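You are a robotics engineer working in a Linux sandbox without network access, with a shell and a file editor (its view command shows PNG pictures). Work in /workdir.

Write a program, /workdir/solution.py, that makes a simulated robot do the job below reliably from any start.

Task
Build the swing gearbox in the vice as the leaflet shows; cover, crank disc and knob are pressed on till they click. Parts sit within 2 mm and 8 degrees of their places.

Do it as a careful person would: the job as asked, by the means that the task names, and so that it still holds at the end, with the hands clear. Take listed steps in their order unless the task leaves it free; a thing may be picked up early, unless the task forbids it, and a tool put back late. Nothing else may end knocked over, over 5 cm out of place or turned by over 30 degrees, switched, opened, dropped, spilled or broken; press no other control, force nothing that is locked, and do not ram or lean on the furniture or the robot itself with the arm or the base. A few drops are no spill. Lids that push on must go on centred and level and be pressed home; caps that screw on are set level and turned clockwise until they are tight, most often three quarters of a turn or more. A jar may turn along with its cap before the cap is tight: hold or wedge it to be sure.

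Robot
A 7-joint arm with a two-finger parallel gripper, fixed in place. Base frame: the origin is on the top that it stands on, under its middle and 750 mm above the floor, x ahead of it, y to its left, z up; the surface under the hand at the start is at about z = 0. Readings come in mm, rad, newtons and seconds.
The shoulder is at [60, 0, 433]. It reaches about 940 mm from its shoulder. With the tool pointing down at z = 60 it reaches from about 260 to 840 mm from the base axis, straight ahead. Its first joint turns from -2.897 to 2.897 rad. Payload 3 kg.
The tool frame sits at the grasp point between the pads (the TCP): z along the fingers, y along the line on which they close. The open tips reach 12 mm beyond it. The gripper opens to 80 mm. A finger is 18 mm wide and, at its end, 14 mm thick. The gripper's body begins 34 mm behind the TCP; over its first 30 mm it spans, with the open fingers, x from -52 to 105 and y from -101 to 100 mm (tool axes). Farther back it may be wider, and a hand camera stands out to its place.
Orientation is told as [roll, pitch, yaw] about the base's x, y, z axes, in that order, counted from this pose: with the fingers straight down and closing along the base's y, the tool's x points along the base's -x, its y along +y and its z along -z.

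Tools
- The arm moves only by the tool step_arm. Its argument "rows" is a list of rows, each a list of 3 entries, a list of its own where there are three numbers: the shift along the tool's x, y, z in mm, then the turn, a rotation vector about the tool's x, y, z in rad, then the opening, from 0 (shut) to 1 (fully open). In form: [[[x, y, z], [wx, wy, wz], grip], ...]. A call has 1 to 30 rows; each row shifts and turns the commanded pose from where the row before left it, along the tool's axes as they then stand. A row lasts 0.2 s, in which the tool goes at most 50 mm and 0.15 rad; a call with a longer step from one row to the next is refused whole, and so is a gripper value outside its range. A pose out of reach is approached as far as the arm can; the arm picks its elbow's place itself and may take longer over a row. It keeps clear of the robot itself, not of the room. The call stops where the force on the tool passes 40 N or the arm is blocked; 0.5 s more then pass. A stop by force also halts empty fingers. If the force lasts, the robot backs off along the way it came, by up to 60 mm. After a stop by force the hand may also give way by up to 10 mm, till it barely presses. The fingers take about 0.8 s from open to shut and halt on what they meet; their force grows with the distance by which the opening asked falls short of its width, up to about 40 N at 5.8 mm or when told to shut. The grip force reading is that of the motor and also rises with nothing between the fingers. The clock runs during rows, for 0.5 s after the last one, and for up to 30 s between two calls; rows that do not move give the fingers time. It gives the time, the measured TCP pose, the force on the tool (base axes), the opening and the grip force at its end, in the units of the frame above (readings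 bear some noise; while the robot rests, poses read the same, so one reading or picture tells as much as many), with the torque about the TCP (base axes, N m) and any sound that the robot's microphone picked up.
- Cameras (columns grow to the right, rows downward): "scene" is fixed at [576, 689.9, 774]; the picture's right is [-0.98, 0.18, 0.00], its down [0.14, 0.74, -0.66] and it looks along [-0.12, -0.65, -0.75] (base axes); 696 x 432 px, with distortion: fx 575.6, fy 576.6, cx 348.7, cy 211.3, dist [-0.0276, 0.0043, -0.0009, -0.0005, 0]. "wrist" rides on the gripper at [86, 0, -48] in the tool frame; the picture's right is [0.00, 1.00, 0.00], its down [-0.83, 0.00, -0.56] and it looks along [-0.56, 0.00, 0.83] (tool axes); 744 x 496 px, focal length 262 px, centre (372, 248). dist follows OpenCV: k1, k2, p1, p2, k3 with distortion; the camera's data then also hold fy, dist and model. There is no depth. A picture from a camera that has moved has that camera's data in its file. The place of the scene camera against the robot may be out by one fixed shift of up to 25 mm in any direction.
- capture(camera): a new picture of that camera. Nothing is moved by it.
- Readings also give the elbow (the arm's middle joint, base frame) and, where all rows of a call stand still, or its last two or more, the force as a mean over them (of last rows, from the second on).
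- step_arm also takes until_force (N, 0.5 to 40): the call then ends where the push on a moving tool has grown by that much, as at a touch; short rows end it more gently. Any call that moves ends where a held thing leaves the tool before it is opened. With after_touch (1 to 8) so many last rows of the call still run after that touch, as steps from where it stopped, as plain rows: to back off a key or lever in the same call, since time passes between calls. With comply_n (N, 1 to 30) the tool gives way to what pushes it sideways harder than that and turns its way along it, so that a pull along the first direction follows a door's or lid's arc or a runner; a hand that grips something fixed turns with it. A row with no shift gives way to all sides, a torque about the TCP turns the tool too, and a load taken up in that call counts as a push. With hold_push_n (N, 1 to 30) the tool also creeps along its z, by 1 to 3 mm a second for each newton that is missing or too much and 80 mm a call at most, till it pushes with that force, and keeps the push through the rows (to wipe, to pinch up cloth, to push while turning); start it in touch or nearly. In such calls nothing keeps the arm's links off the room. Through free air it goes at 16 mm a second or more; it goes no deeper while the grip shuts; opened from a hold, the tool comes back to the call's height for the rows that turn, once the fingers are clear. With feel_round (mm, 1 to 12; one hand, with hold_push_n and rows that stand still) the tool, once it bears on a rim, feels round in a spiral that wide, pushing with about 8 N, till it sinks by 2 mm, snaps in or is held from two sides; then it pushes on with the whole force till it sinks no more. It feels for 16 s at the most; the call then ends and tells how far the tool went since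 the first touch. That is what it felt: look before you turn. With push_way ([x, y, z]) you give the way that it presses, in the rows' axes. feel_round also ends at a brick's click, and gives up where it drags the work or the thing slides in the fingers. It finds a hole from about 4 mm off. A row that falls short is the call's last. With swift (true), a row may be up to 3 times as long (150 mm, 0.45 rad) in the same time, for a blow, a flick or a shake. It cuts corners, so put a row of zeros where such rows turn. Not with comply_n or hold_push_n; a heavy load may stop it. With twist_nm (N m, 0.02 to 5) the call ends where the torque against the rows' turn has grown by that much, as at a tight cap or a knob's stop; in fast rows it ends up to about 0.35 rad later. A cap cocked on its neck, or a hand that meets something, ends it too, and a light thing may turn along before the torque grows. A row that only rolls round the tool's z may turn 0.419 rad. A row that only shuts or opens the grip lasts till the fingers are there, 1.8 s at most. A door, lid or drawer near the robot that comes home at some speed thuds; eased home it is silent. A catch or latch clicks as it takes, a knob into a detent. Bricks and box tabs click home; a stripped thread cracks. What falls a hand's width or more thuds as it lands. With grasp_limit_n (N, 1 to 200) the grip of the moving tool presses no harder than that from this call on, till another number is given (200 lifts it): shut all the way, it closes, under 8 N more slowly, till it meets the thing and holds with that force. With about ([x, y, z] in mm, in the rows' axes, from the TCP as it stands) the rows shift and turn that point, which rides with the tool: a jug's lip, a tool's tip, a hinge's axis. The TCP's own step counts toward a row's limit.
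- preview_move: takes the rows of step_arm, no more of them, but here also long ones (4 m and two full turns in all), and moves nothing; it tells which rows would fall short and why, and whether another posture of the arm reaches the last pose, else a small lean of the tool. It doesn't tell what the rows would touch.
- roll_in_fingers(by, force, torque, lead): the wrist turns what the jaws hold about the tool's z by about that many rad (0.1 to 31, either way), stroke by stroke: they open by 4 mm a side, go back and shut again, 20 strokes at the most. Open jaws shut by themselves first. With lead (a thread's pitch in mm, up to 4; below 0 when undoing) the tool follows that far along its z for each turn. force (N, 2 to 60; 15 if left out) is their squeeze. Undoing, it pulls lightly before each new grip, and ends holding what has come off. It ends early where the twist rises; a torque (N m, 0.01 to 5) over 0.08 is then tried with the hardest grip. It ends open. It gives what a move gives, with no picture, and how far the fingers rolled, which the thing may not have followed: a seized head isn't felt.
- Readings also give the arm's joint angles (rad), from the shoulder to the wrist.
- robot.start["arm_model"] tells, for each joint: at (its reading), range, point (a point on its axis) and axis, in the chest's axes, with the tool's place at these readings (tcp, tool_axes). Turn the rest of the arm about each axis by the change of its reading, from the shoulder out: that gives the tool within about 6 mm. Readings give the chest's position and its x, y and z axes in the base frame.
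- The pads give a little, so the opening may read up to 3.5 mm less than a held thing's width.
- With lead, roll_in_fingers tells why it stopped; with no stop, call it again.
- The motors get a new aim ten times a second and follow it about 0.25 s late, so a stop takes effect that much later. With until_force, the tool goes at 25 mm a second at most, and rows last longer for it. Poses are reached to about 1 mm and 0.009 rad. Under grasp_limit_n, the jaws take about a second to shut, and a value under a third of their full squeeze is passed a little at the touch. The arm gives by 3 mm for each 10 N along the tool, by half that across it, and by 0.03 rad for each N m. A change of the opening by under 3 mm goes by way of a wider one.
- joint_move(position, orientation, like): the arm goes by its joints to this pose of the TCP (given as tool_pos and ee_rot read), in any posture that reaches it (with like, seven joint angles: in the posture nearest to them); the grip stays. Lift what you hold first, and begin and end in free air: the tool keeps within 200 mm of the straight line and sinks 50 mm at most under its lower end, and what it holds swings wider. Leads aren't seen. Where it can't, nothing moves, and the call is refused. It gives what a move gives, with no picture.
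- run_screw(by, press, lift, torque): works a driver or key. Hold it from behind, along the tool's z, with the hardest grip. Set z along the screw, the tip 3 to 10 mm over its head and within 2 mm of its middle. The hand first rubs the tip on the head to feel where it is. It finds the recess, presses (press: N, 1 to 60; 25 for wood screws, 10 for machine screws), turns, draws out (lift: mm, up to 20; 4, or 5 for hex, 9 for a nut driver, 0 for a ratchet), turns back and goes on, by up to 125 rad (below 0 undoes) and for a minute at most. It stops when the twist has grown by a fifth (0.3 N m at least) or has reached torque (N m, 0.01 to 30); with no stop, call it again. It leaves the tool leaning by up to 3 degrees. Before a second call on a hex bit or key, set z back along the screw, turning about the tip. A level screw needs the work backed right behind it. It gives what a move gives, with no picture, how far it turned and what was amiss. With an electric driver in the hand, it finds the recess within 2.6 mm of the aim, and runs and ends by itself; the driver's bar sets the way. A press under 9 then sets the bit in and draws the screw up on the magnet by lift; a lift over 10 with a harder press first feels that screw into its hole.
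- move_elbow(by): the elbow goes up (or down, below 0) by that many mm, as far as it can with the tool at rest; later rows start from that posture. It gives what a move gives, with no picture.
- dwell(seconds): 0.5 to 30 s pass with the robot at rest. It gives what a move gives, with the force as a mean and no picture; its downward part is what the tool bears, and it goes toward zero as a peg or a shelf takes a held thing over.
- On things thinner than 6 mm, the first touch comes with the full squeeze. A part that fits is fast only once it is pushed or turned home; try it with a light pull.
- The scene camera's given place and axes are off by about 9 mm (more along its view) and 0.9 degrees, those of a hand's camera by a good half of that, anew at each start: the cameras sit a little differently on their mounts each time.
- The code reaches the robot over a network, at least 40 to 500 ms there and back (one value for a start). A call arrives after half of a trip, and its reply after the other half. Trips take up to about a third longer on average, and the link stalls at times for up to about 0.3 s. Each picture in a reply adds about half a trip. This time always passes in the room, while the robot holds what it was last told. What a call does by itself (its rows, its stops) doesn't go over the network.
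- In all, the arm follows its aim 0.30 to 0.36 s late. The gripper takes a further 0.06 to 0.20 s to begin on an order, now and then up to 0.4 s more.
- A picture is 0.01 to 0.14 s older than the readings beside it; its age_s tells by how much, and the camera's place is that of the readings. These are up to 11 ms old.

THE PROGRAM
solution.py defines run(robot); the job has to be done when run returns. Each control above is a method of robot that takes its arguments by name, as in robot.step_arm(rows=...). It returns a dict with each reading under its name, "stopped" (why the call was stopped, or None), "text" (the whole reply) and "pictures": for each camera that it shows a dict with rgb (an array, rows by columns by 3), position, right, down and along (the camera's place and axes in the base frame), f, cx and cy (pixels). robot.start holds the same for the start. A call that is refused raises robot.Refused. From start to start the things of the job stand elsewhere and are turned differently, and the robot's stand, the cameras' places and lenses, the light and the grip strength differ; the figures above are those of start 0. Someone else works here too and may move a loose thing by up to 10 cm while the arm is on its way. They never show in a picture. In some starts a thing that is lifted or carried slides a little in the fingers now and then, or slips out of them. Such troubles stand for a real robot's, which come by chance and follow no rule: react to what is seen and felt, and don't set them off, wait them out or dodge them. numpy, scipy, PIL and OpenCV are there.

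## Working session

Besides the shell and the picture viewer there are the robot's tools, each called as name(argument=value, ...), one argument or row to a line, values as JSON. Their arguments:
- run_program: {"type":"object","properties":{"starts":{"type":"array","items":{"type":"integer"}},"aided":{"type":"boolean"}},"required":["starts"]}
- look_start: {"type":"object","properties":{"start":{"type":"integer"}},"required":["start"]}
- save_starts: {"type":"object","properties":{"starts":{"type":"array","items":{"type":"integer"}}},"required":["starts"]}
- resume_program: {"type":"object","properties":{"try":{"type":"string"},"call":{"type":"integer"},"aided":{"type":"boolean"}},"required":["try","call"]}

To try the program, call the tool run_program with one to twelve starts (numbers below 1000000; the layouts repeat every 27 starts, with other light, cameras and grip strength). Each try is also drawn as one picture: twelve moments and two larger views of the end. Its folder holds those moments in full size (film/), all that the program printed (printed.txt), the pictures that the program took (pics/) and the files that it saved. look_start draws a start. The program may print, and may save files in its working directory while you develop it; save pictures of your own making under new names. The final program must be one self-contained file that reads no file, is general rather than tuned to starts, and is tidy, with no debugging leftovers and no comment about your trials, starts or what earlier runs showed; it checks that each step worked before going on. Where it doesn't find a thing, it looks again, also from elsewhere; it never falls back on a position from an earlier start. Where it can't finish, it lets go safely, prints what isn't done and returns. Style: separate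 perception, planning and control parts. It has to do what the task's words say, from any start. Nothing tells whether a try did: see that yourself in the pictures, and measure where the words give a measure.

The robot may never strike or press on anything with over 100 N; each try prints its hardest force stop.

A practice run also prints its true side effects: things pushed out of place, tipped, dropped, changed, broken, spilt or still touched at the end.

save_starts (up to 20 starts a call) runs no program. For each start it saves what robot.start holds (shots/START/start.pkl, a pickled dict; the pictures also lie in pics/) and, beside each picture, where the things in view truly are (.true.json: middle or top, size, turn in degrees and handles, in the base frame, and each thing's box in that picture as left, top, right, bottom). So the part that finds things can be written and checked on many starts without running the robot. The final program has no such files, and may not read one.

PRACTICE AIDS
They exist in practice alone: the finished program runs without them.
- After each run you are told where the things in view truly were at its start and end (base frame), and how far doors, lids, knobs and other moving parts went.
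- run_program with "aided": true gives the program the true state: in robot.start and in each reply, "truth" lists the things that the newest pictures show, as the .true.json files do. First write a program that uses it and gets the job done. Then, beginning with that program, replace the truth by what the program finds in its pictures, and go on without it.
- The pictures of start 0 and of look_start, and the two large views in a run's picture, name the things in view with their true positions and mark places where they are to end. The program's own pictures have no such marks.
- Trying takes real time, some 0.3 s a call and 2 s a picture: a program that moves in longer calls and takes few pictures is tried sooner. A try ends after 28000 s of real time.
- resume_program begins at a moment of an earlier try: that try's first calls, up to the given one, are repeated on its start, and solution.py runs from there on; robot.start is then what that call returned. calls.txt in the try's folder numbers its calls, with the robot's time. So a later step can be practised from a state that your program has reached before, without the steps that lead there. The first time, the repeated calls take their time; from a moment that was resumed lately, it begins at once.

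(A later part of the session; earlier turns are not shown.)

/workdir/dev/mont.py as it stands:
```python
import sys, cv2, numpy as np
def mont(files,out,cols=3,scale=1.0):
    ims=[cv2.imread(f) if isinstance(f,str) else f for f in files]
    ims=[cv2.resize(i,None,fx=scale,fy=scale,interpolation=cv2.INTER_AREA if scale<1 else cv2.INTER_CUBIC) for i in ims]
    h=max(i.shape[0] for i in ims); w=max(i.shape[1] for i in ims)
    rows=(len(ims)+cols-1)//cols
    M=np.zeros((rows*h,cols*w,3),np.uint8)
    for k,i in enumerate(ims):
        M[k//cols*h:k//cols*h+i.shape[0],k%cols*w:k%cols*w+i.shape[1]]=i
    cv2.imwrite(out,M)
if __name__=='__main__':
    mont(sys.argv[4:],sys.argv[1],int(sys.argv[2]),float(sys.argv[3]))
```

```bash
cd /workdir; cat src/30_motion.py src/35_grasps.py
```

```text
# ======================================================================================
# Planning
# ======================================================================================

class Kinematics:
    """The arm's joints, from the model that the robot gives at the start."""

    def __init__(self, start):
        model = start['arm_model']
        chest = shift(*start['chest position'])
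        chest[:3, :3] = np.transpose(start['chest axes'])
        self.home = np.array(model['at'])
        self.low, self.high = np.transpose(model['range'])
        self.points = carry(chest, model['point'])
        self.axes = np.array(model['axis']) @ chest[:3, :3].T
        self.axes /= norm(self.axes, axis=1, keepdims=True)
        self.tool = chest @ shift(*model['tcp'])
        tool_axes = chest[:3, :3] @ np.transpose(model['tool_axes'])
        self.tool[:3, :3] = Rotation.from_matrix(tool_axes).as_matrix()

    def forward(self, joints):
        """The tool's pose, a point on each joint's axis, and those axes."""
        links = np.tile(np.eye(4), (7, 1, 1))
        links[:, :3, :3] = Rotation.from_rotvec(self.axes * (joints - self.home)[:, None]).as_matrix()
        links[:, :3, 3] = self.points - np.einsum('nij,nj->ni', links[:, :3, :3], self.points)
        links = np.array(list(itertools.accumulate(links, np.matmul)))
        points = np.einsum('nij,nj->ni', links[:, :3, :3], self.points) + links[:, :3, 3]
        return links[-1] @ self.tool, points, np.einsum('nij,nj->ni', links[:, :3, :3], self.axes)

    def solve(self, pose, joints, may_swivel=False):
        """The joints near these that reach the pose; or None."""
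        joints, ease = np.array(joints, float), np.array([1, 1, may_swivel, 1, 1, 1, 1])
        for _ in range(30):
            tool, points, axes = self.forward(joints)
            error = np.r_[(pose - tool)[:3, 3] / 1000, tool[:3, :3] @ rotation_between(tool, pose)]
            if abs(error).max() < 1e-4:
                return joints
            jacobian = np.hstack([np.cross(axes, tool[:3, 3] - points) / 1000, axes]).T * ease
            step = ease * (np.linalg.solve(jacobian @ jacobian.T + 1e-5 * np.eye(6), error) @ jacobian)
            joints += step * min(1, 0.5 / abs(step).max())
        return None

    def reach(self, pose, swivel):
        """The joints for a pose with the elbow up and swung aside by `swivel`; or None."""
        bearing = np.arctan2(pose[1, 3], pose[0, 3])
        roll = bearing - np.radians(yaw_of(pose))
        joints = self.solve(pose, [bearing - swivel, 0.5, swivel, 2.1, 0, 0.7, roll])
        if joints is not None:
            middle = (self.low[6] + self.high[6]) / 2
            joints[6] = middle + np.radians(wrapped(np.degrees(joints[6] - middle)))
        return joints

    def spare(self, joints):
        """How far the joint that is nearest to its limit is from it."""
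        return min((joints - self.low).min(), (self.high - joints).min())

    def balls(self, joints):
        """Centres and radii of balls that enclose the elbow, the forearm and the wrist."""
        _, p, a = self.forward(joints)
        balls = [(p[2], 62), (p[3] + 55 * a[3], 72), (p[3] - 55 * a[3], 72), (p[4], 64),
                 (p[6] - 150 * a[6], 58), (p[6] - 75 * a[6], 56)]
        balls += [(p[4] - back * a[4], 62) for back in (180, 240, 300)]
        balls += [(p[4] - back * a[4] + 72 * a[5], 57) for back in (0, 60, 120, 180)]
        return [np.array(column) for column in zip(*balls)]


def skin(stack, spacing):
    """Points all over a stack of four-cornered cross-sections."""
    def between(a, b):
        return np.linspace(a, b, int(np.ceil(norm(b - a, axis=-1).max() / spacing)) + 1)
    face = between(between(*stack[0][:2]), between(*stack[0][:1:-1])).reshape(-1, 3)
    rings = np.vstack([between(a, b)[1:] for a, b in zip(stack, stack[1:])])
    return np.vstack([face] + [between(ring[i - 1], ring[i])[1:] for ring in rings for i in range(4)])


FINGER_SKIN = skin(hand_sections(0)[0], 2.5)
HAND_SKIN = np.vstack([skin(stack, 7) for stack in hand_sections(0)[2:]])
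AMPLE = 12.0        # more room than this is never asked for
HUB = (0, -70, 0)   # over this point of the tray the hand is free to turn
EASY = 0.8          # the greatest strain on the arm where there is a choice
CRUISE = 135.0      # a height of the tool at which it clears the gearbox


def hand_room(tool, opening, scene):
    """The room between the hand and the scene; the hand's body is granted 4 mm extra."""
    finger = FINGER_SKIN + (0, opening / 2, 0)
    points = carry(tool, np.vstack([HAND_SKIN, finger, finger * (1, -1, 1)]))
    distances = distance_to(scene, points, AMPLE + 4)
    distances[:len(HAND_SKIN)] -= 4
    return distances.min()


class Router:
    """Finds postures and ways for the arm that keep it off the scene."""

    def __init__(self, kinematics, tray):
        self.kinematics = kinematics
        self.hub = carry(tray.pose, HUB)

    def arm_room(self, joints, scene):
        centres, radii = self.kinematics.balls(joints)
        return (distance_to(scene, centres, 150) - radii).min()

    def posture(self, tools, scene):
        """The least strain with which the arm passes through some poses, and its first joints."""
        least, best = np.inf, None
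        for swivel in (0, 0.3, -0.3, 0.6, -0.6, 0.9, -0.9, 1.2, -1.2):
            if abs(swivel) >= least:
                break
            postures = [self.kinematics.reach(tool, swivel) for tool in tools]
            if any(joints is None for joints in postures) or np.ptp(postures, axis=0).max() > 1:
                continue
            room = min(self.arm_room(joints, scene) for joints in postures)
            spare = min(map(self.kinematics.spare, postures))
            strain = abs(swivel) + max(0, 50 - room) / 20 + 5 * max(0, 0.25 - spare)
            if room > AMPLE and spare > 0.04 and strain < least:
                least, best = strain, postures[0]
        return least, best

    def strain(self, tools, scene):
        return self.posture(tools, scene)[0]

    def route(self, joints, goals, opening, load, scene):
        """The stops (pose, joints) on a free way to the first of some poses that follow closely.

        `load` holds points of the held part, in the tool's frame.
        """
        def room(posture):
            tool = self.kinematics.forward(posture)[0]
            carried = distance_to(scene, carry(tool, load), AMPLE).min(initial=AMPLE)
            return min(hand_room(tool, opening, scene), self.arm_room(posture, scene), carried)

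        def free(first, last):
            needed = 0.8 * min(room(first), room(last)) - 0.3
            postures = np.linspace(first, last, int(abs(last - first).max() / 0.04) + 3)
            return all(room(posture) > min(needed, needed / 0.8) for posture in postures[1:-1])

        def over(place, height, roll):
            """The stop with the fingers straight down at a place and the last joint at `roll`."""
            bearing = np.degrees(np.arctan2(place[1], place[0]))
            pose = shift(*place[:2], height) @ tool_turn(bearing)
            _, posture = self.posture([pose], scene)
            if posture is None:
                return pose, None
            return pose @ turn(z=np.degrees(roll - posture[6])), np.r_[posture[:6], roll]

        def lifted(pose, posture, height):
            higher = shift(z=height - pose[2, 3]) @ pose
            return [(higher, self.kinematics.solve(higher, posture, True))] if height > pose[2, 3] + 3 else []

        def ways():
            yield []
            for height in (CRUISE - 40, CRUISE, CRUISE + 35, CRUISE + 80):
                up, down = lifted(start, joints, height), lifted(goal, last, height)
                yield up + down
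                halfway = (start + goal)[:2, 3] / 2
                yield up + [over(halfway, height, (joints[6] + last[6]) / 2)] + down
                yield up + [over(self.hub, height, posture[6]) for posture in (joints, last)] + down

        start, goal = self.kinematics.forward(joints)[0], goals[0]
        _, last = self.posture(goals, scene)
        for way in ways() if last is not None else ():
            postures = [joints, *(posture for _, posture in way), last]
            if (all(p is not None and self.kinematics.spare(p) > 0 for p in postures[1:])
                    and all(map(free, postures, postures[1:]))):
                return [*way, (goal, last)]
        raise Setback('there is no free way for the arm')


CAMERA = shift(86, 0, -49) @ turn(y=-34.2) @ turn(z=90)     # the wrist camera in the tool's frame


def cautious_scene(tray):
    """What may be in the way while only the tray has been seen."""
    leaflets = [Body(LEAFLET, tray.pose @ shift(x, 172) @ turn(x=LEAFLET_SLOPE)) for x in (-120, 120)]
    return [tray, Body(VICE, tray.pose), Body(ROOM, tray.pose), Body(STAND, np.eye(4)), *leaflets]


def survey_poses(router, tray, scene, spread=0.0):
    """Poses that show the whole workplace, turned in enough ways to calibrate the camera."""
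    wishes = ((0, -60, 270, 270, -20), (40, 110, 240, 270, -10), (150, -30, 230, 165, -22),
              (-20, -90, 190, 90, 4), (-150, -30, 230, 15, -22))
    poses = []
    for x, y, z, yaw, pitch in wishes:
        eye = tray.pose @ shift(x * (1 + spread), y * (1 + spread), z)
        options = (eye @ turn(z=swing) @ tool_turn(yaw, pitch) @ shift(*-CAMERA[:3, 3])
                   for swing in (0, 15, -15, 30, -30, 50, -50))
        poses += itertools.islice((pose for pose in options
                                   if hand_room(pose, FULL_OPENING, scene) >= AMPLE
                                   and router.strain([pose], scene) < EASY), 1)
    return sorted(poses, key=lambda pose: router.posture([pose], scene)[1][6])


def viewing_pose(router, target, tool, eyes, scene, hiders):
    """A pose not far from `tool` that shows a point from another side than these eyes did."""
    def direction(eye):
        return (eye - target) / norm(eye - target)

    def cost(pose):
        ray = direction(carry(pose, CAMERA[:3, 3]))
        novelty = min([0.75] + [norm(ray - direction(eye)) for eye in eyes])
        way = norm((pose - tool)[:3, 3]) / 300 + norm(rotation_between(tool, pose)) / 2
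        return way + pose[2, 3] / 40 - 8 * novelty

    around = target + cylinder(7, (0, 0), None).rims[0]
    options = [shift(*target[:2], height) @ tool_turn(yaw_of(tool) + swing) @ shift(*offset)
               for height in (100, 125, 160) for swing in range(0, 360, 30)
               for offset in ((15, 0), (-70, 95), (-70, -95), (-50, 45), (-50, -45), (-45, 0))]
    for pose in sorted(options, key=cost):
        if (in_sight(around, carry(pose, CAMERA[:3, 3]), hiders).mean() > 0.6
                and hand_room(pose, FULL_OPENING, scene) >= AMPLE
                and router.strain([pose], scene) < EASY):
            return pose
    raise Setback('the camera cannot be brought near enough')


# ---- Grasps --------------------------------------------------------------------------

APPROACH = 35.0     # the last stretch to a part is straight
LEAST_ROOM = 0.6
PAD_MIDDLE = 3.5


@dataclass(frozen=True, eq=False)
class Grasp:
    """The poses of the tool and of the part as it is taken, and the fingers' openings."""
    tool: np.ndarray
    part_pose: np.ndarray
    width: float
    opening: float
    for_fitting: bool


def way_in(tool):
    """The poses before a grasp, at it, and after it."""
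    return [tool @ shift(z=-APPROACH), tool, shift(z=APPROACH) @ tool]


def best_opening(tool, width, scene):
    """The room on the way in and out with the best opening, and that opening."""
    way = [tool, tool @ shift(z=-12), shift(z=15) @ tool, *way_in(tool)[::2]]
    best = (-np.inf, 0.0)
    for gap in (2.5, 4, 6):
        room = AMPLE
        for pose in way:
            room = min(room, hand_room(pose, width + 2 * gap, scene))
            if room < LEAST_ROOM:
                return best
        best = max(best, (min(room, gap) + 0.1 * (room + gap), width + 2 * gap))
    return best


def fitting_pose(part, vice, height):
    """The pose of a held part over its seat."""
    return vice.pose @ shift(*part.seat[:2], height) @ turn(y=-part.lean)


def fitting_grasp(part, pose, vice, router, scene):
    """A grasp from straight above in which an upright part can be fitted; or None."""
    def hold(spin, rise=0.0):
        return shift(z=part.tips + rise + TIP) @ tool_turn(spin)

    if tilt_of(pose) > 1:
        return None
    spins = range(0, 360, 180 if part.flat_sided else 10)
    ends = {spin: [fitting_pose(part, vice, height) @ hold(spin)
                   for height in (part.let_go or part.seat[2], part.hover)] for spin in spins}
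    rooms = {spin: hand_room(ends[spin][0], part.width - 1, scene) for spin in spins}
    ends = {spin: router.posture(ends[spin], scene) for spin in spins
            if rooms[spin] > min(4.5, max(rooms.values()) - 0.2)}
    for rise in (0.0, 1.3):
        options = []
        for spin in ends if part.keyed else spins:
            tool = pose @ hold(spin, rise)
            room, opening = best_opening(tool, part.width, scene)
            strain, joints = router.posture(way_in(tool), scene) if room > 0 else (np.inf, None)
            for end in [spin] if part.keyed else ends:
                end_strain, end_joints = ends[end]
                if strain + end_strain < np.inf:
                    merit = (room + 0.3 * min(rooms[end], 6) - 3 * (strain + end_strain)
                             - 0.2 * abs(joints[6] - end_joints[6]))
                    part_pose = pose @ turn(z=spin - end)
                    options.append((merit, Grasp(tool, part_pose, part.width, opening, True)))
        if options:
            return max(options, key=lambda option: option[0])[1]
    return None


def pinch(part, hold):
    """The width of a part between the pads in a hold, and the length along which they touch."""
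    heights = np.arange(0.25, part.shape.high[2], 0.5)
    x, _, z = carry(inv(hold), heights[:, None] * (0, 0, 1)).T
    inside = 9 - np.max([abs(x), abs(z - PAD_MIDDLE), 0.57 * (abs(x) + z - PAD_MIDDLE)], axis=0)
    widths = np.max([2 * (solid.centre[1] + solid.half[1]) * (abs(heights - solid.centre[2]) < solid.half[2])
                     for solid in part.shape.solids], axis=0)
    width = widths[inside > -2].max(initial=0)
    return width, 0.5 * np.sum((inside > 1.5) & (widths == width))


PITCHES = np.array([tool_turn(0, pitch) for pitch in range(-60, 47, 2)])
HAND_CORNERS = np.vstack(hand_sections(0)[2:]).reshape(-1, 3)
FINGER_CORNERS = hand_sections(0)[0].reshape(-1, 3)


def setting_down(part, held):
    """The cost and the tool's pose over the table that leave a held part most nearly upright."""
    ups = PITCHES[:, 2, :3]
    touching = np.max(-ups @ carry(held, part.shape.points).T, axis=1)
    heights = np.max([touching, np.max(-ups @ FINGER_CORNERS.T, axis=1) + 1,
                      np.max(-ups @ HAND_CORNERS.T, axis=1) + 9], axis=0)
    rising = ups @ held[:3, 2]
    tilts = np.degrees(np.arccos(np.clip(abs(rising) if part.reversible else rising, -1, 1)))
    costs = tilts + 2 * (heights - touching) ** 2 + 2 * (heights - touching)
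    return costs.min(), shift(z=heights[costs.argmin()]) @ PITCHES[costs.argmin()]


def turning_grasp(part, pose, vice, router, scene):
    """The grasp in which a part can be set down most nearly upright; or None."""
    if not part.flat_sided:
        axis, tilt = pose[:3, 2], tilt_of(pose)
        towards = np.degrees(np.arctan2(axis[1], axis[0]))
        spin = 0 if 5 < tilt < 175 else (yaw_of(vice.pose) - towards) * np.sign(axis[2])
        pose = shift(*pose[:3, 3]) @ turn(z=towards) @ turn(y=tilt) @ turn(z=spin)
    spins = [pose @ turn(z=spin) for spin in range(0, 360, 180 if part.flat_sided else 15)]
    options = []
    for pitch in range(-180, 180, 4):
        turns = np.array(spins) @ tool_turn(0, pitch)
        frames = np.array(spins)[(turns[:, 2, 2] < -0.45) & (abs(turns[:, 2, 1]) < 0.45)]
        places = itertools.product(np.arange(-6, part.shape.high[2] + 7, 2.5), (0, 2.5, 5, 7))
        for height, aside in places if len(frames) else ():
            hold = shift(-aside * np.sign(pitch), 0, height) @ tool_turn(0, pitch) @ shift(z=-PAD_MIDDLE)
            width, length = pinch(part, hold)
            tools = frames @ hold
            tools = tools[np.min(tools[:, 2, :3] @ HAND_CORNERS.T + tools[:, 2, 3:], axis=1) > 5]
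            if len(tools) and length >= min(4, part.shape.high[2] / 3):
                cost = setting_down(part, inv(hold))[0] + 40 / length
                options += [(cost + 4 * tool[2, 2], tool, width) for tool in tools]
    best, least = None, np.inf
    for cost, tool, width in sorted(options, key=lambda option: option[0]):
        if cost > least - 2:
            break
        room, opening = best_opening(tool, width, [*scene, Body(part.shape, pose)])
        if room > 0 and cost + 8 / room < least and router.strain(way_in(tool), scene) < 1.3:
            best, least = Grasp(tool, pose, width, opening, False), cost + 8 / room
    return best


def free_spot(part, held, tray, router, scene):
    """The tool's pose that sets a held part down before the tray, with room to take it anew."""
    _, down = setting_down(part, held)
    swings = [down, *(shift(z=15) @ tool_turn(0, pitch) for pitch in (-50, 30))]
    for y, x, yaw in itertools.product((-170, -220), (0, -70, 70, -140, 140), (270, 0, 180, 90, 315, 225)):
        spot_frame = tray.pose @ shift(x, y) @ turn(z=yaw)
        tools = [shift(z=AMPLE) @ spot_frame @ swing for swing in swings]
        if (all(norm((body.pose - spot_frame)[:2, 3]) > 65 for body in scene)
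                and all(hand_room(tool, FULL_OPENING, scene) > AMPLE - 2 for tool in tools)
                and all(router.strain(way_in(tool), scene) < EASY for tool in tools)):
            return spot_frame @ down
    raise Setback('there is no free spot on the table')
```

```bash
cd /workdir; cat src/40_arm.py src/50_job.py dev/spy.py dev/lib.py mk.sh
```

```text
# ======================================================================================
# Control
# ======================================================================================

class Arm:
    """Gives the robot its orders and keeps its latest readings."""

    def __init__(self, robot):
        self.robot = robot
        self.readings = robot.start
        self.aim = self.tool
        self.grip = min(1.0, self.opening / FULL_OPENING)
        self.sounds = []
        self.bias = np.zeros(3)

    @property
    def tool(self):
        pose = shift(*self.readings['tool_pos'])
        pose[:3, :3] = Rotation.from_euler('xyz', self.readings['ee_rot']).as_matrix()
        return pose @ FINGERS_DOWN

    @property
    def joints(self):
        return np.array(self.readings['joint angles'])

    @property
    def opening(self):
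        return self.readings['grip_width']

    @property
    def force(self):
        return np.array(self.readings.get('mean force', self.readings['ft_force']))

    def view(self, camera):
        picture = self.robot.capture(camera=camera)['pictures'][camera]
        return View.of(picture, self.tool, self.opening)

    def jump(self, pose, joints):
        """Goes to a pose by the joints, which ends nearer to it than a straight move."""
        angles = Rotation.from_matrix((pose @ FINGERS_DOWN)[:3, :3]).as_euler('xyz')
        if self._order(self.robot.joint_move, pose, position=pose[:3, 3].tolist(),
                       orientation=angles.tolist(), like=joints.tolist()):
            raise Setback(self.readings['stopped'])

    def settle(self, pose, once=False):
        """Goes to a pose close by, and corrects what it misses it by."""
        if not once:
            self.bias = np.zeros(3)
        for _ in range(1 if once else 3):
            self.jump(shift(*self.bias) @ pose, self.joints)
            miss = (pose - self.tool)[:3, 3]
            note('  settle', miss)
            if once or norm(miss[:2]) < 0.3 and abs(miss[2]) < 0.5 or norm(self.force) > 3:
                break
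            self.bias += 0.7 * miss

    def slide(self, pose, step=15.0, touch=None):
        """Goes straight to a pose, or till the force has grown by `touch`: then gives True."""
        start, travel = self.aim, (pose - self.aim)[:3, 3]
        rotation = rotation_between(start, pose)
        count = int(np.clip(np.ceil(max(norm(travel) / step, norm(rotation) / 0.05)), 1, 30))
        rows = [[(travel @ (start @ turn(*np.degrees(rotation) * i / count))[:3, :3] / count).tolist(),
                 (rotation / count).tolist(), self.grip] for i in range(count)]
        guard = {'until_force': touch} if touch else {}
        stopped = self._order(self.robot.step_arm, pose, rows=rows, **guard)
        if stopped and 'as was asked' not in stopped:
            raise Setback(stopped)
        return bool(stopped)

    def set_opening(self, opening, squeeze=200.0):
        self.grip = min(1.0, opening / FULL_OPENING)
        rows = [[[0, 0, 0], [0, 0, 0], self.grip]] * 2
        if self._order(self.robot.step_arm, self.aim, rows=rows, grasp_limit_n=squeeze):
            raise Setback(self.readings['stopped'])

    def _order(self, control, aim, **arguments):
        """Runs one of the robot's controls; gives why it stopped early, or None."""
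        try:
            self.readings = control(**arguments)
        except self.robot.Refused as refusal:
            raise Setback(f'the robot refused a move: {refusal}') from refusal
        self.sounds += [line for line in self.readings['text'].splitlines() if 'heard:' in line]
        self.aim = self.tool if self.readings['stopped'] else aim
        return self.readings['stopped']


# ======================================================================================
# The job
# ======================================================================================

SEARCH = [(0, 0)] + [(radius * np.cos(angle), radius * np.sin(angle))
                     for radius, count in ((1.2, 6), (2.4, 10))
                     for angle in np.linspace(0, 2 * np.pi, count, endpoint=False)]


class Job:
    def __init__(self, robot):
        self.arm = Arm(robot)
        self.kinematics = Kinematics(robot.start)
        self.router = self.place = None
        self.part = self.held = None        # what is in the hand, and its pose in the tool's frame
        self.fitted = []

    # ---- Getting about and looking ----

    def go(self, poses, scene=None):
        """Goes by a free way to the first of some poses, in a posture that suits them all."""
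        load = carry(self.held, self.part.shape.points) if self.part else np.zeros((0, 3))
        scene = scene or self.place.scene()
        for stop in self.router.route(self.arm.joints, poses, self.arm.opening, load, scene):
            self.arm.jump(*stop)

    def look(self):
        return self.place.corrected(self.arm.view('wrist'))

    def look_at(self, point, count, without):
        """Views of a point from several sides."""
        views = []
        for _ in range(count):
            eyes = [view.eye for view in views]
            self.go([viewing_pose(self.router, point, self.arm.tool, eyes, self.place.scene(),
                                  self.place.scene(without))])
            views.append(self.look())
        return views

    def survey(self, tray, scene, spread):
        views = []
        for pose in survey_poses(self.router, tray, scene, spread):
            self.go([pose], scene)
            views.append(self.arm.view('wrist'))
        return views

    def get_bearings(self):
        """Finds the tray, surveys the table, calibrates the camera and takes stock of the parts."""
        views = [self.arm.view('scene')]
        for swing in (0, 60, -120):
            if swing:
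                self.arm.slide(self.arm.aim @ turn(z=swing))
            views.append(self.arm.view('wrist'))
            if (pose := find_tray(views)) is not None:
                break
        else:
            raise Setback('the tray is not seen')
        way = (pose @ shift(*HUB) - self.arm.tool)[:2, 3]
        self.arm.slide(shift(*way * min(1, 120 / norm(way)), 200 - self.arm.tool[2, 3]) @ self.arm.tool)
        views.append(self.arm.view('wrist'))
        for spread in (0, -0.3, 0.3):
            if (better := find_tray(views[-5:])) is not None:
                pose = better
            tray = Body(TRAY, pose)
            self.router = Router(self.kinematics, tray)
            views = self.survey(tray, cautious_scene(tray), spread)
            try:
                self.place = Workplace(views)
                break
            except Setback as setback:
                print(f'Looking again: {setback}.')
        else:
            raise Setback('the camera could not be calibrated on the tray')
        self.router = Router(self.kinematics, self.place.tray)
        self.place.take_stock(PARTS, [self.place.corrected(view) for view in views])

    def locate(self, part):
        """Measures a loose part from close by, after a search if it isn't where it was."""
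        place = self.place
        for spread in (0, 0.35, -0.35, None):
            for _ in range(2 if part in place.poses else 0):
                middle = carry(place.poses[part], part.shape.middle)
                views = self.look_at(middle, 3, part)
                pose = find_part(part, views, place.scene(part), shift(*middle[:2]), (130, 130), 2)
                if pose is None:
                    break
                place.poses[part] = pose
                if norm(carry(pose, part.shape.middle) - middle) < 25:
                    return
            if spread is not None:
                views = self.survey(place.tray, place.scene(), spread)
                place.take_stock([part], [place.corrected(view) for view in views])
        raise Setback('it is nowhere to be seen')

    # ---- Handling a part ----

    def pick(self, part, grasp):
        arm, place = self.arm, self.place
        before, _, after = way_in(grasp.tool)
        arm.set_opening(grasp.opening)
        self.go(way_in(grasp.tool))
        view, scene = self.look(), place.scene(part)
        belief, pose = refined(part, place.poses[part], [Contrast(view, scene)], scene, upright=True)
        note('pregrasp', belief, (pose - place.poses[part])[:3, 3])
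        if belief < -1.5 or norm((pose - place.poses[part])[:3, 3]) > 2:
            raise Setback('it has moved')
        if arm.slide(grasp.tool @ shift(z=-3), touch=5):
            arm.slide(before)
            raise Setback('the fingers met something on the way to it')
        arm.settle(grasp.tool)
        self.held = inv(arm.tool) @ grasp.part_pose
        self.held[1, 3] = 0
        arm.set_opening(0, part.squeeze)
        if not -3.5 < arm.opening - grasp.width < 1.5:
            arm.set_opening(grasp.opening)
            arm.slide(before)
            raise Setback('the fingers did not close on it as expected')
        self.part = part
        del place.poses[part]
        self.look()
        arm.slide(after)
        self.look()

    def check_hold(self, width):
        if self.arm.opening < width - 3.6:
            self.place.poses[self.part] = shift(*self.arm.tool[:2, 3], TRAY_FLOOR)
            self.part = None
            raise Setback('it slipped out of the fingers')

    def release(self, gap):
        arm = self.arm
        self.place.poses[self.part] = arm.tool @ self.held
        self.part = None
        arm.set_opening(arm.opening + gap)
        arm.slide(arm.aim @ shift(z=-APPROACH - 10))

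    def set_down(self):
        tool = free_spot(self.part, self.held, self.place.tray, self.router, self.place.scene())
        self.go([shift(z=12) @ tool, *way_in(tool)])
        self.look()
        self.arm.slide(tool, touch=3)
        self.release(9)

    def insert(self, part):
        arm = self.arm

        def tool_at(height, offset=(0, 0)):
            return fitting_pose(part, self.place.vice, height) @ inv(self.held) @ shift(*offset)

        end = part.let_go or part.seat[2]
        self.go([tool_at(part.hover), tool_at(end)])
        self.check_hold(part.width)
        self.look()
        if arm.slide(tool_at(part.entry + 5), touch=5):
            raise Setback('it met something above its place')
        for offset in SEARCH:
            arm.settle(tool_at(part.entry + 2, offset))
            if offset == (0, 0):
                self.look()
            arm.settle(tool_at(part.entry - 3.5, offset), once=True)
            note('entry', offset, arm.force, (inv(self.place.seat(part)) @ arm.tool @ self.held)[:3, 3])
            if arm.force[2] < 4:
                break
        else:
            raise Setback('it does not slip on')
        arm.sounds.clear()
        if part.let_go:
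            arm.slide(tool_at(end, offset), touch=6)
        else:
            arm.slide(tool_at(end - 5, offset), step=2, touch=12 if part.clicks else 5)
        note('seat', arm.sounds, arm.force, (inv(self.place.seat(part)) @ arm.tool @ self.held)[:3, 3])
        self.look()
        self.release(5)

    def inspect(self, part):
        place = self.place
        place.poses[part] = place.seat(part)
        self.arm.set_opening(FULL_OPENING)
        views = self.look_at(carry(place.seat(part), (0, 0, part.shape.high[2])), 2, part)
        scene = place.scene(part)
        belief, pose = refined(part, place.seat(part), [Contrast(view, scene) for view in views], scene)
        error = inv(place.seat(part)) @ pose
        note('inspect', belief, error[:3, 3], tilt_of(error), yaw_of(error))

    def fit(self, part):
        place = self.place
        for _ in range(5):
            if part not in place.poses or abs(place.poses[part] - place.rack(part)).max() > 2:
                self.arm.set_opening(FULL_OPENING)
                self.locate(part)
            how = part, place.poses[part], place.vice, self.router, place.scene(part)
            grasp = fitting_grasp(*how) or turning_grasp(*how)
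            if grasp is None:
                raise Setback('the fingers cannot get at it')
            note('grasp', part.name, grasp.for_fitting, tilt_of(place.poses[part]), tilt_of(grasp.tool))
            self.pick(part, grasp)
            if grasp.for_fitting:
                self.insert(part)
                self.inspect(part)
                self.fitted.append(part)
                return
            self.set_down()

    def build(self):
        self.get_bearings()
        for part in PARTS:
            for _ in range(3):
                try:
                    self.fit(part)
                    break
                except Setback as setback:
                    print(f'{part.name}: {setback}')
                    if self.part:
                        return


def run(robot):
    Job(robot).build()


# ---- development only
import pickle as _pk, time as _time, sys as _sys, traceback as _tb
np.set_printoptions(precision=2,suppress=True,linewidth=200)
_LOG=open('notes.txt','w')
def note(*a): print('#',*['%.2f'%x if isinstance(x,(float,np.floating)) else np.array(x) if isinstance(x,tuple) else x for x in a],file=_LOG,flush=True)
class Spy:
    def __init__(s,robot):
        s.r=robot; s.start=robot.start; s.Refused=robot.Refused; s.log=[]; s.last=robot.start; s.truth={}; s.n=0; s.note(robot.start); s.job=None
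    def note(s,o):
        for t in o.get('truth') or []: s.truth[t['name']]=dict(t,n=s.n)
    def state(s):
        j=s.job
        if j is None or j.place is None: return None
        pl=j.place
        return dict(tray=pl.tray.pose,vice=pl.vice.pose,mount=pl.mount,cast=pl.cast,leaflet=pl.obstacles[2].pose,poses={p.name:P.copy() for p,P in pl.poses.items()},part=j.part and j.part.name,held=None if j.held is None else j.held.copy(),fitted=[p.name for p in j.fitted])
    def __getattr__(s,name):
        def call(**kw):
            f=_sys._getframe(1); st=[]; part=None
            while f:
                st.append(f.f_code.co_name)
                if part is None and isinstance(f.f_locals.get('part'),Part): part=f.f_locals['part'].name
                f=f.f_back
            st=[x for x in st[:st.index('build') if 'build' in st else 4][::-1] if x not in('_order','view','fit')]
            try: o=getattr(s.r,name)(**kw)
            except s.Refused as e: note('REFUSED',name,str(e)); raise
            s.n+=1; s.note(o); tag='/'.join(st)
            if name=='capture':
                pic=dict(o['pictures'][kw['camera']]); f=f'x{len(s.log):03d}.png'; cv2.imwrite(f,pic.pop('rgb')[...,::-1])
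                s.log.append(dict(pic,file=f,tag=tag,part=part,n=s.n,truth=dict(s.truth),state=s.state(),read={k:v for k,v in s.last.items() if k not in('pictures','truth','text','arm_model')}))
                print(s.n,tag,f,file=_LOG,flush=True)
            else:
                s.last=o; P=shift(*o['tool_pos']); P[:3,:3]=Rotation.from_euler('xyz',o['ee_rot']).as_matrix(); P=P@FINGERS_DOWN; ex=''
                if s.job and s.job.place:
                    P=inv(s.job.place.vice.pose)@P; r=s.job.router.arm_room(np.array(o['joint angles']),s.job.place.obstacles); ex=' ARM%.0f'%r if r<20 else ''
                extra=[l for l in o['text'].splitlines() if 'heard' in l]
                print(s.n,'%.0fs'%o['time_s'],tag,P[:3,3].round(1),'y%.0f'%yaw_of(P),'F',np.array(o['ft_force']).round(0),'w',o['grip_width'],'q3 %.1f'%o['joint angles'][2]+ex,(o['stopped'] or '')[:110],*extra,file=_LOG,flush=True)
            return o
        return call
_Job=Job; _run=run
def Job(robot):
    robot.job=_Job(robot); return robot.job
def run(robot):
    spy=Spy(robot)
    try: _run(spy)
    except Exception: note(_tb.format_exc()); raise
    finally: _pk.dump(spy.log,open('log.pkl','wb')); note('cpu',_time.process_time())
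import sys,pickle,json,glob,time,os; sys.path.insert(0,'/workdir/dev')
src=''.join(open(f).read() for f in sorted(glob.glob('/workdir/src/*.py')))
open(f'/tmp/sol_{os.getpid()}.py','w').write(src); exec(compile(src,f'/tmp/sol_{os.getpid()}.py','exec'))
from mont import mont
np.set_printoptions(precision=2,suppress=True,linewidth=200)
def shot(n): return pickle.load(open(f'/workdir/shots/{n}/start.pkl','rb'))
def things(n): return {t['name']:t for c in('scene','wrist') for t in json.load(open(f'/workdir/shots/{n%27}/pics/000_{c}.true.json'))['things']}
def truth_tray(n):
    t=things(n)['gearbox cover']; A=turn(z=t['yaw']); p=np.round(A[:3,:3].T@t['centre']/5)*5-[145,40,0]; return A@shift(p[0],p[1],0)
def toolof(r):
    pose=shift(*r['tool_pos']); pose[:3,:3]=Rotation.from_euler('xyz',r['ee_rot']).as_matrix(); return pose@FINGERS_DOWN
def getlog(d): 
    d=d if d.startswith('/') else '/workdir/runs/'+d
    L=pickle.load(open(d+'/log.pkl','rb'))
    for l in L: l['dir']=d
    return L
def viewof(l): return View.of(dict(l,rgb=cv2.imread(l['dir']+'/'+l['file'])[...,::-1]),toolof(l['read']),l['read']['grip_width'])
def perr(T,P):
    E=inv(T)@P; return np.r_[E[:3,3],np.degrees(np.arctan2(E[1,0],E[0,0]))]
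def draw(view,bodies,centre=None,half=None,size=400,scene=(),gamma=.7,text='',reach=None):
    im=(255*((np.exp(view.image)-10).clip(0,255)/255)**gamma).astype(np.uint8)[...,::-1]
    if centre is None: s=size/744; o=np.zeros(2); dims=(size,int(496*s))
    else:
        h=half*262/((centre-view.eye)@view.camera[:3,2]); s=size/2/h; o=np.nan_to_num(view.project(np.array(centre)))-h; dims=(size,size)
    im=cv2.warpAffine(im,np.float32([[s,0,-o[0]*s],[0,s,-o[1]*s]]),dims,flags=cv2.INTER_CUBIC)
    for b in bodies:
        P=carry(b.pose,outline(b.shape,carry(inv(b.pose),view.eye))[0]); P=P[in_sight(P,view.eye,[b,*scene])]
        for u in view.project(P):
            if np.isfinite(u).all(): cv2.circle(im,tuple(((u-o)*s*4).astype(int).tolist()),4,(0,0,255),-1,cv2.LINE_AA,2)
        if reach:
            for u in match_edges(view,b,scene,reach).pixels: cv2.circle(im,tuple(((u-o)*s*4).astype(int).tolist()),4,(255,255,0),-1,cv2.LINE_AA,2)
    cv2.putText(im,text,(3,14),0,.5,(0,255,255),1); return im
DS=['016_start1','016_start2','016_start9']+['017_start%d'%n for n in (4,5,8,10,11,13,14,19,20,21,22,25)]
BY={p.name:p for p in PARTS}
def dataset(d):
    L=getlog(d); tp,vp,m=pickle.load(open(L[0]['dir']+'/cal.pkl','rb')); tray=Body(TRAY,tp)
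    cast=colour_cast([viewof(l).corrected(m,0) for l in L if l['tag']=='survey'],tray)
    for l in L: l['v']=viewof(l).corrected(m,cast)
    scene=[Body(VICE,vp),tray]+find_obstacles([l['v'] for l in L if l['tag']=='survey'],tray)
    rack={p:Body(p.shape,tp@shift(*p.rack)) for p in (WASHER,SHAFT,WHEEL,SPRING,COVER)}
    return L,scene,rack,cast
def boxc(b): return carry(b.pose,(b.shape.low+b.shape.high)/2)

def closeviews(L,p):
    S=[l for l in L if l['tag']==p.name]; t=S[-1]['truth'][p.name]
    S2=[l for l in S if norm(np.subtract(l['truth'][p.name]['centre'],t['centre']))<2]
    if len(S2)<2: S2=[l for l in S if l not in S2 or 0] if False else [l for l in S if norm(np.subtract(l['truth'][p.name]['centre'],t['centre']))>=2]
    return [l['v'] for l in S2],S2[-1]['truth'][p.name]
def note(*a): pass
cd /workdir; cat src/*.py dev/spy.py $1 > solution.py
```

```bash
cd /workdir; cat runs/019_start0/notes.txt | cut -c1-220; ls runs/019_start0 runs/019_start0/film | head -60; cat runs/019_start0/printed.txt
```

```text
1 get_bearings x000.png
2 get_bearings x001.png
3 4s get_bearings/slide [494.3 213.7 199.5] y-0 F [-0.  0. -1.] w 80.1 q3 -0.0 
4 get_bearings x002.png
5 8s get_bearings/survey/go/jump [540.  112.2 176.6] y135 F [-0.  1.  0.] w 80.1 q3 0.0 
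6 get_bearings/survey x003.png
7 11s get_bearings/survey/go/jump [456.4 252.  194.7] y135 F [-1. -0.  0.] w 80.1 q3 0.0 
8 get_bearings/survey x004.png
9 13s get_bearings/survey/go/jump [469.9 109.6 152.5] y30 F [1. 0. 0.] w 80.1 q3 -0.0 
10 get_bearings/survey x005.png
11 17s get_bearings/survey/go/jump [557.7 179.2 147. ] y-45 F [-0. -1. -0.] w 80.1 q3 -0.0 
12 get_bearings/survey x006.png
13 20s get_bearings/survey/go/jump [598.4 238.2 152. ] y-120 F [ 0.  0. -0.] w 80.1 q3 0.0 
14 get_bearings/survey x007.png
# grasp thrust washer True 0.00 180.00
15 30s pick/set_opening [-91.8  -9.7 151.4] y15 F [-0. -0.  0.] w 27.5 q3 0.0 
16 36s pick/go/jump [-115.3  -55.4   64.6] y-100 F [ 0.  1. -1.] w 27.5 q3 0.0 
17 pick/look x008.png
# pregrasp 2.74 [ 0.3  -0.01  0.  ]
18 39s pick/slide [-114.7  -54.3   32.7] y-100 F [-1. -0.  0.] w 27.5 q3 0.0 
19 40s pick/settle/jump [-115.4  -54.9   29.7] y-100 F [ 0.  0. -0.] w 27.5 q3 0.0 
#   settle [-0.18 -0.23 -0.11]
20 41s pick/set_opening [-115.2  -54.9   29.5] y-100 F [-0.  0.  0.] w 14.5 q3 0.0 
21 pick/look x009.png
22 43s pick/slide [-115.1  -54.3   65.6] y-100 F [-0.  0.  0.] w 14.5 q3 0.0 
23 pick/look x010.png
24 45s insert/go/jump [-114.8  -55.    94.4] y-100 F [-1. -0.  0.] w 14.5 q3 0.0 
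25 46s insert/go/jump [ 9.1  0.6 94.6] y-90 F [ 0. -0. -1.] w 14.5 q3 0.0 
26 48s insert/go/jump [ 8.7 -0.1 83.8] y-90 F [-0. -1.  0.] w 14.5 q3 0.0 
27 insert/look x011.png
28 50s insert/slide [ 9.3 -0.9 68.8] y-90 F [ 1.  2. -2.] w 14.5 q3 0.0 stopped in row 2: the force on the tool changed by as much as was asked; the commanded pose now lies on the ro
# cpu 9.92
runs/019_start0:
calls.txt
film
film.png
log.pkl
notes.txt
pics
printed.txt
solution.py
x000.png
x001.png
x002.png
x003.png
x004.png
x005.png
x006.png
x007.png
x008.png
x009.png
x010.png
x011.png

runs/019_start0/film:
00_0s.png
01_0s.png
02_8s.png
03_8s.png
04_13s.png
05_20s.png
06_30s.png
07_36s.png
08_41s.png
09_41s.png
10_46s.png
11_50s.png
thrust washer: it met something above its place
```

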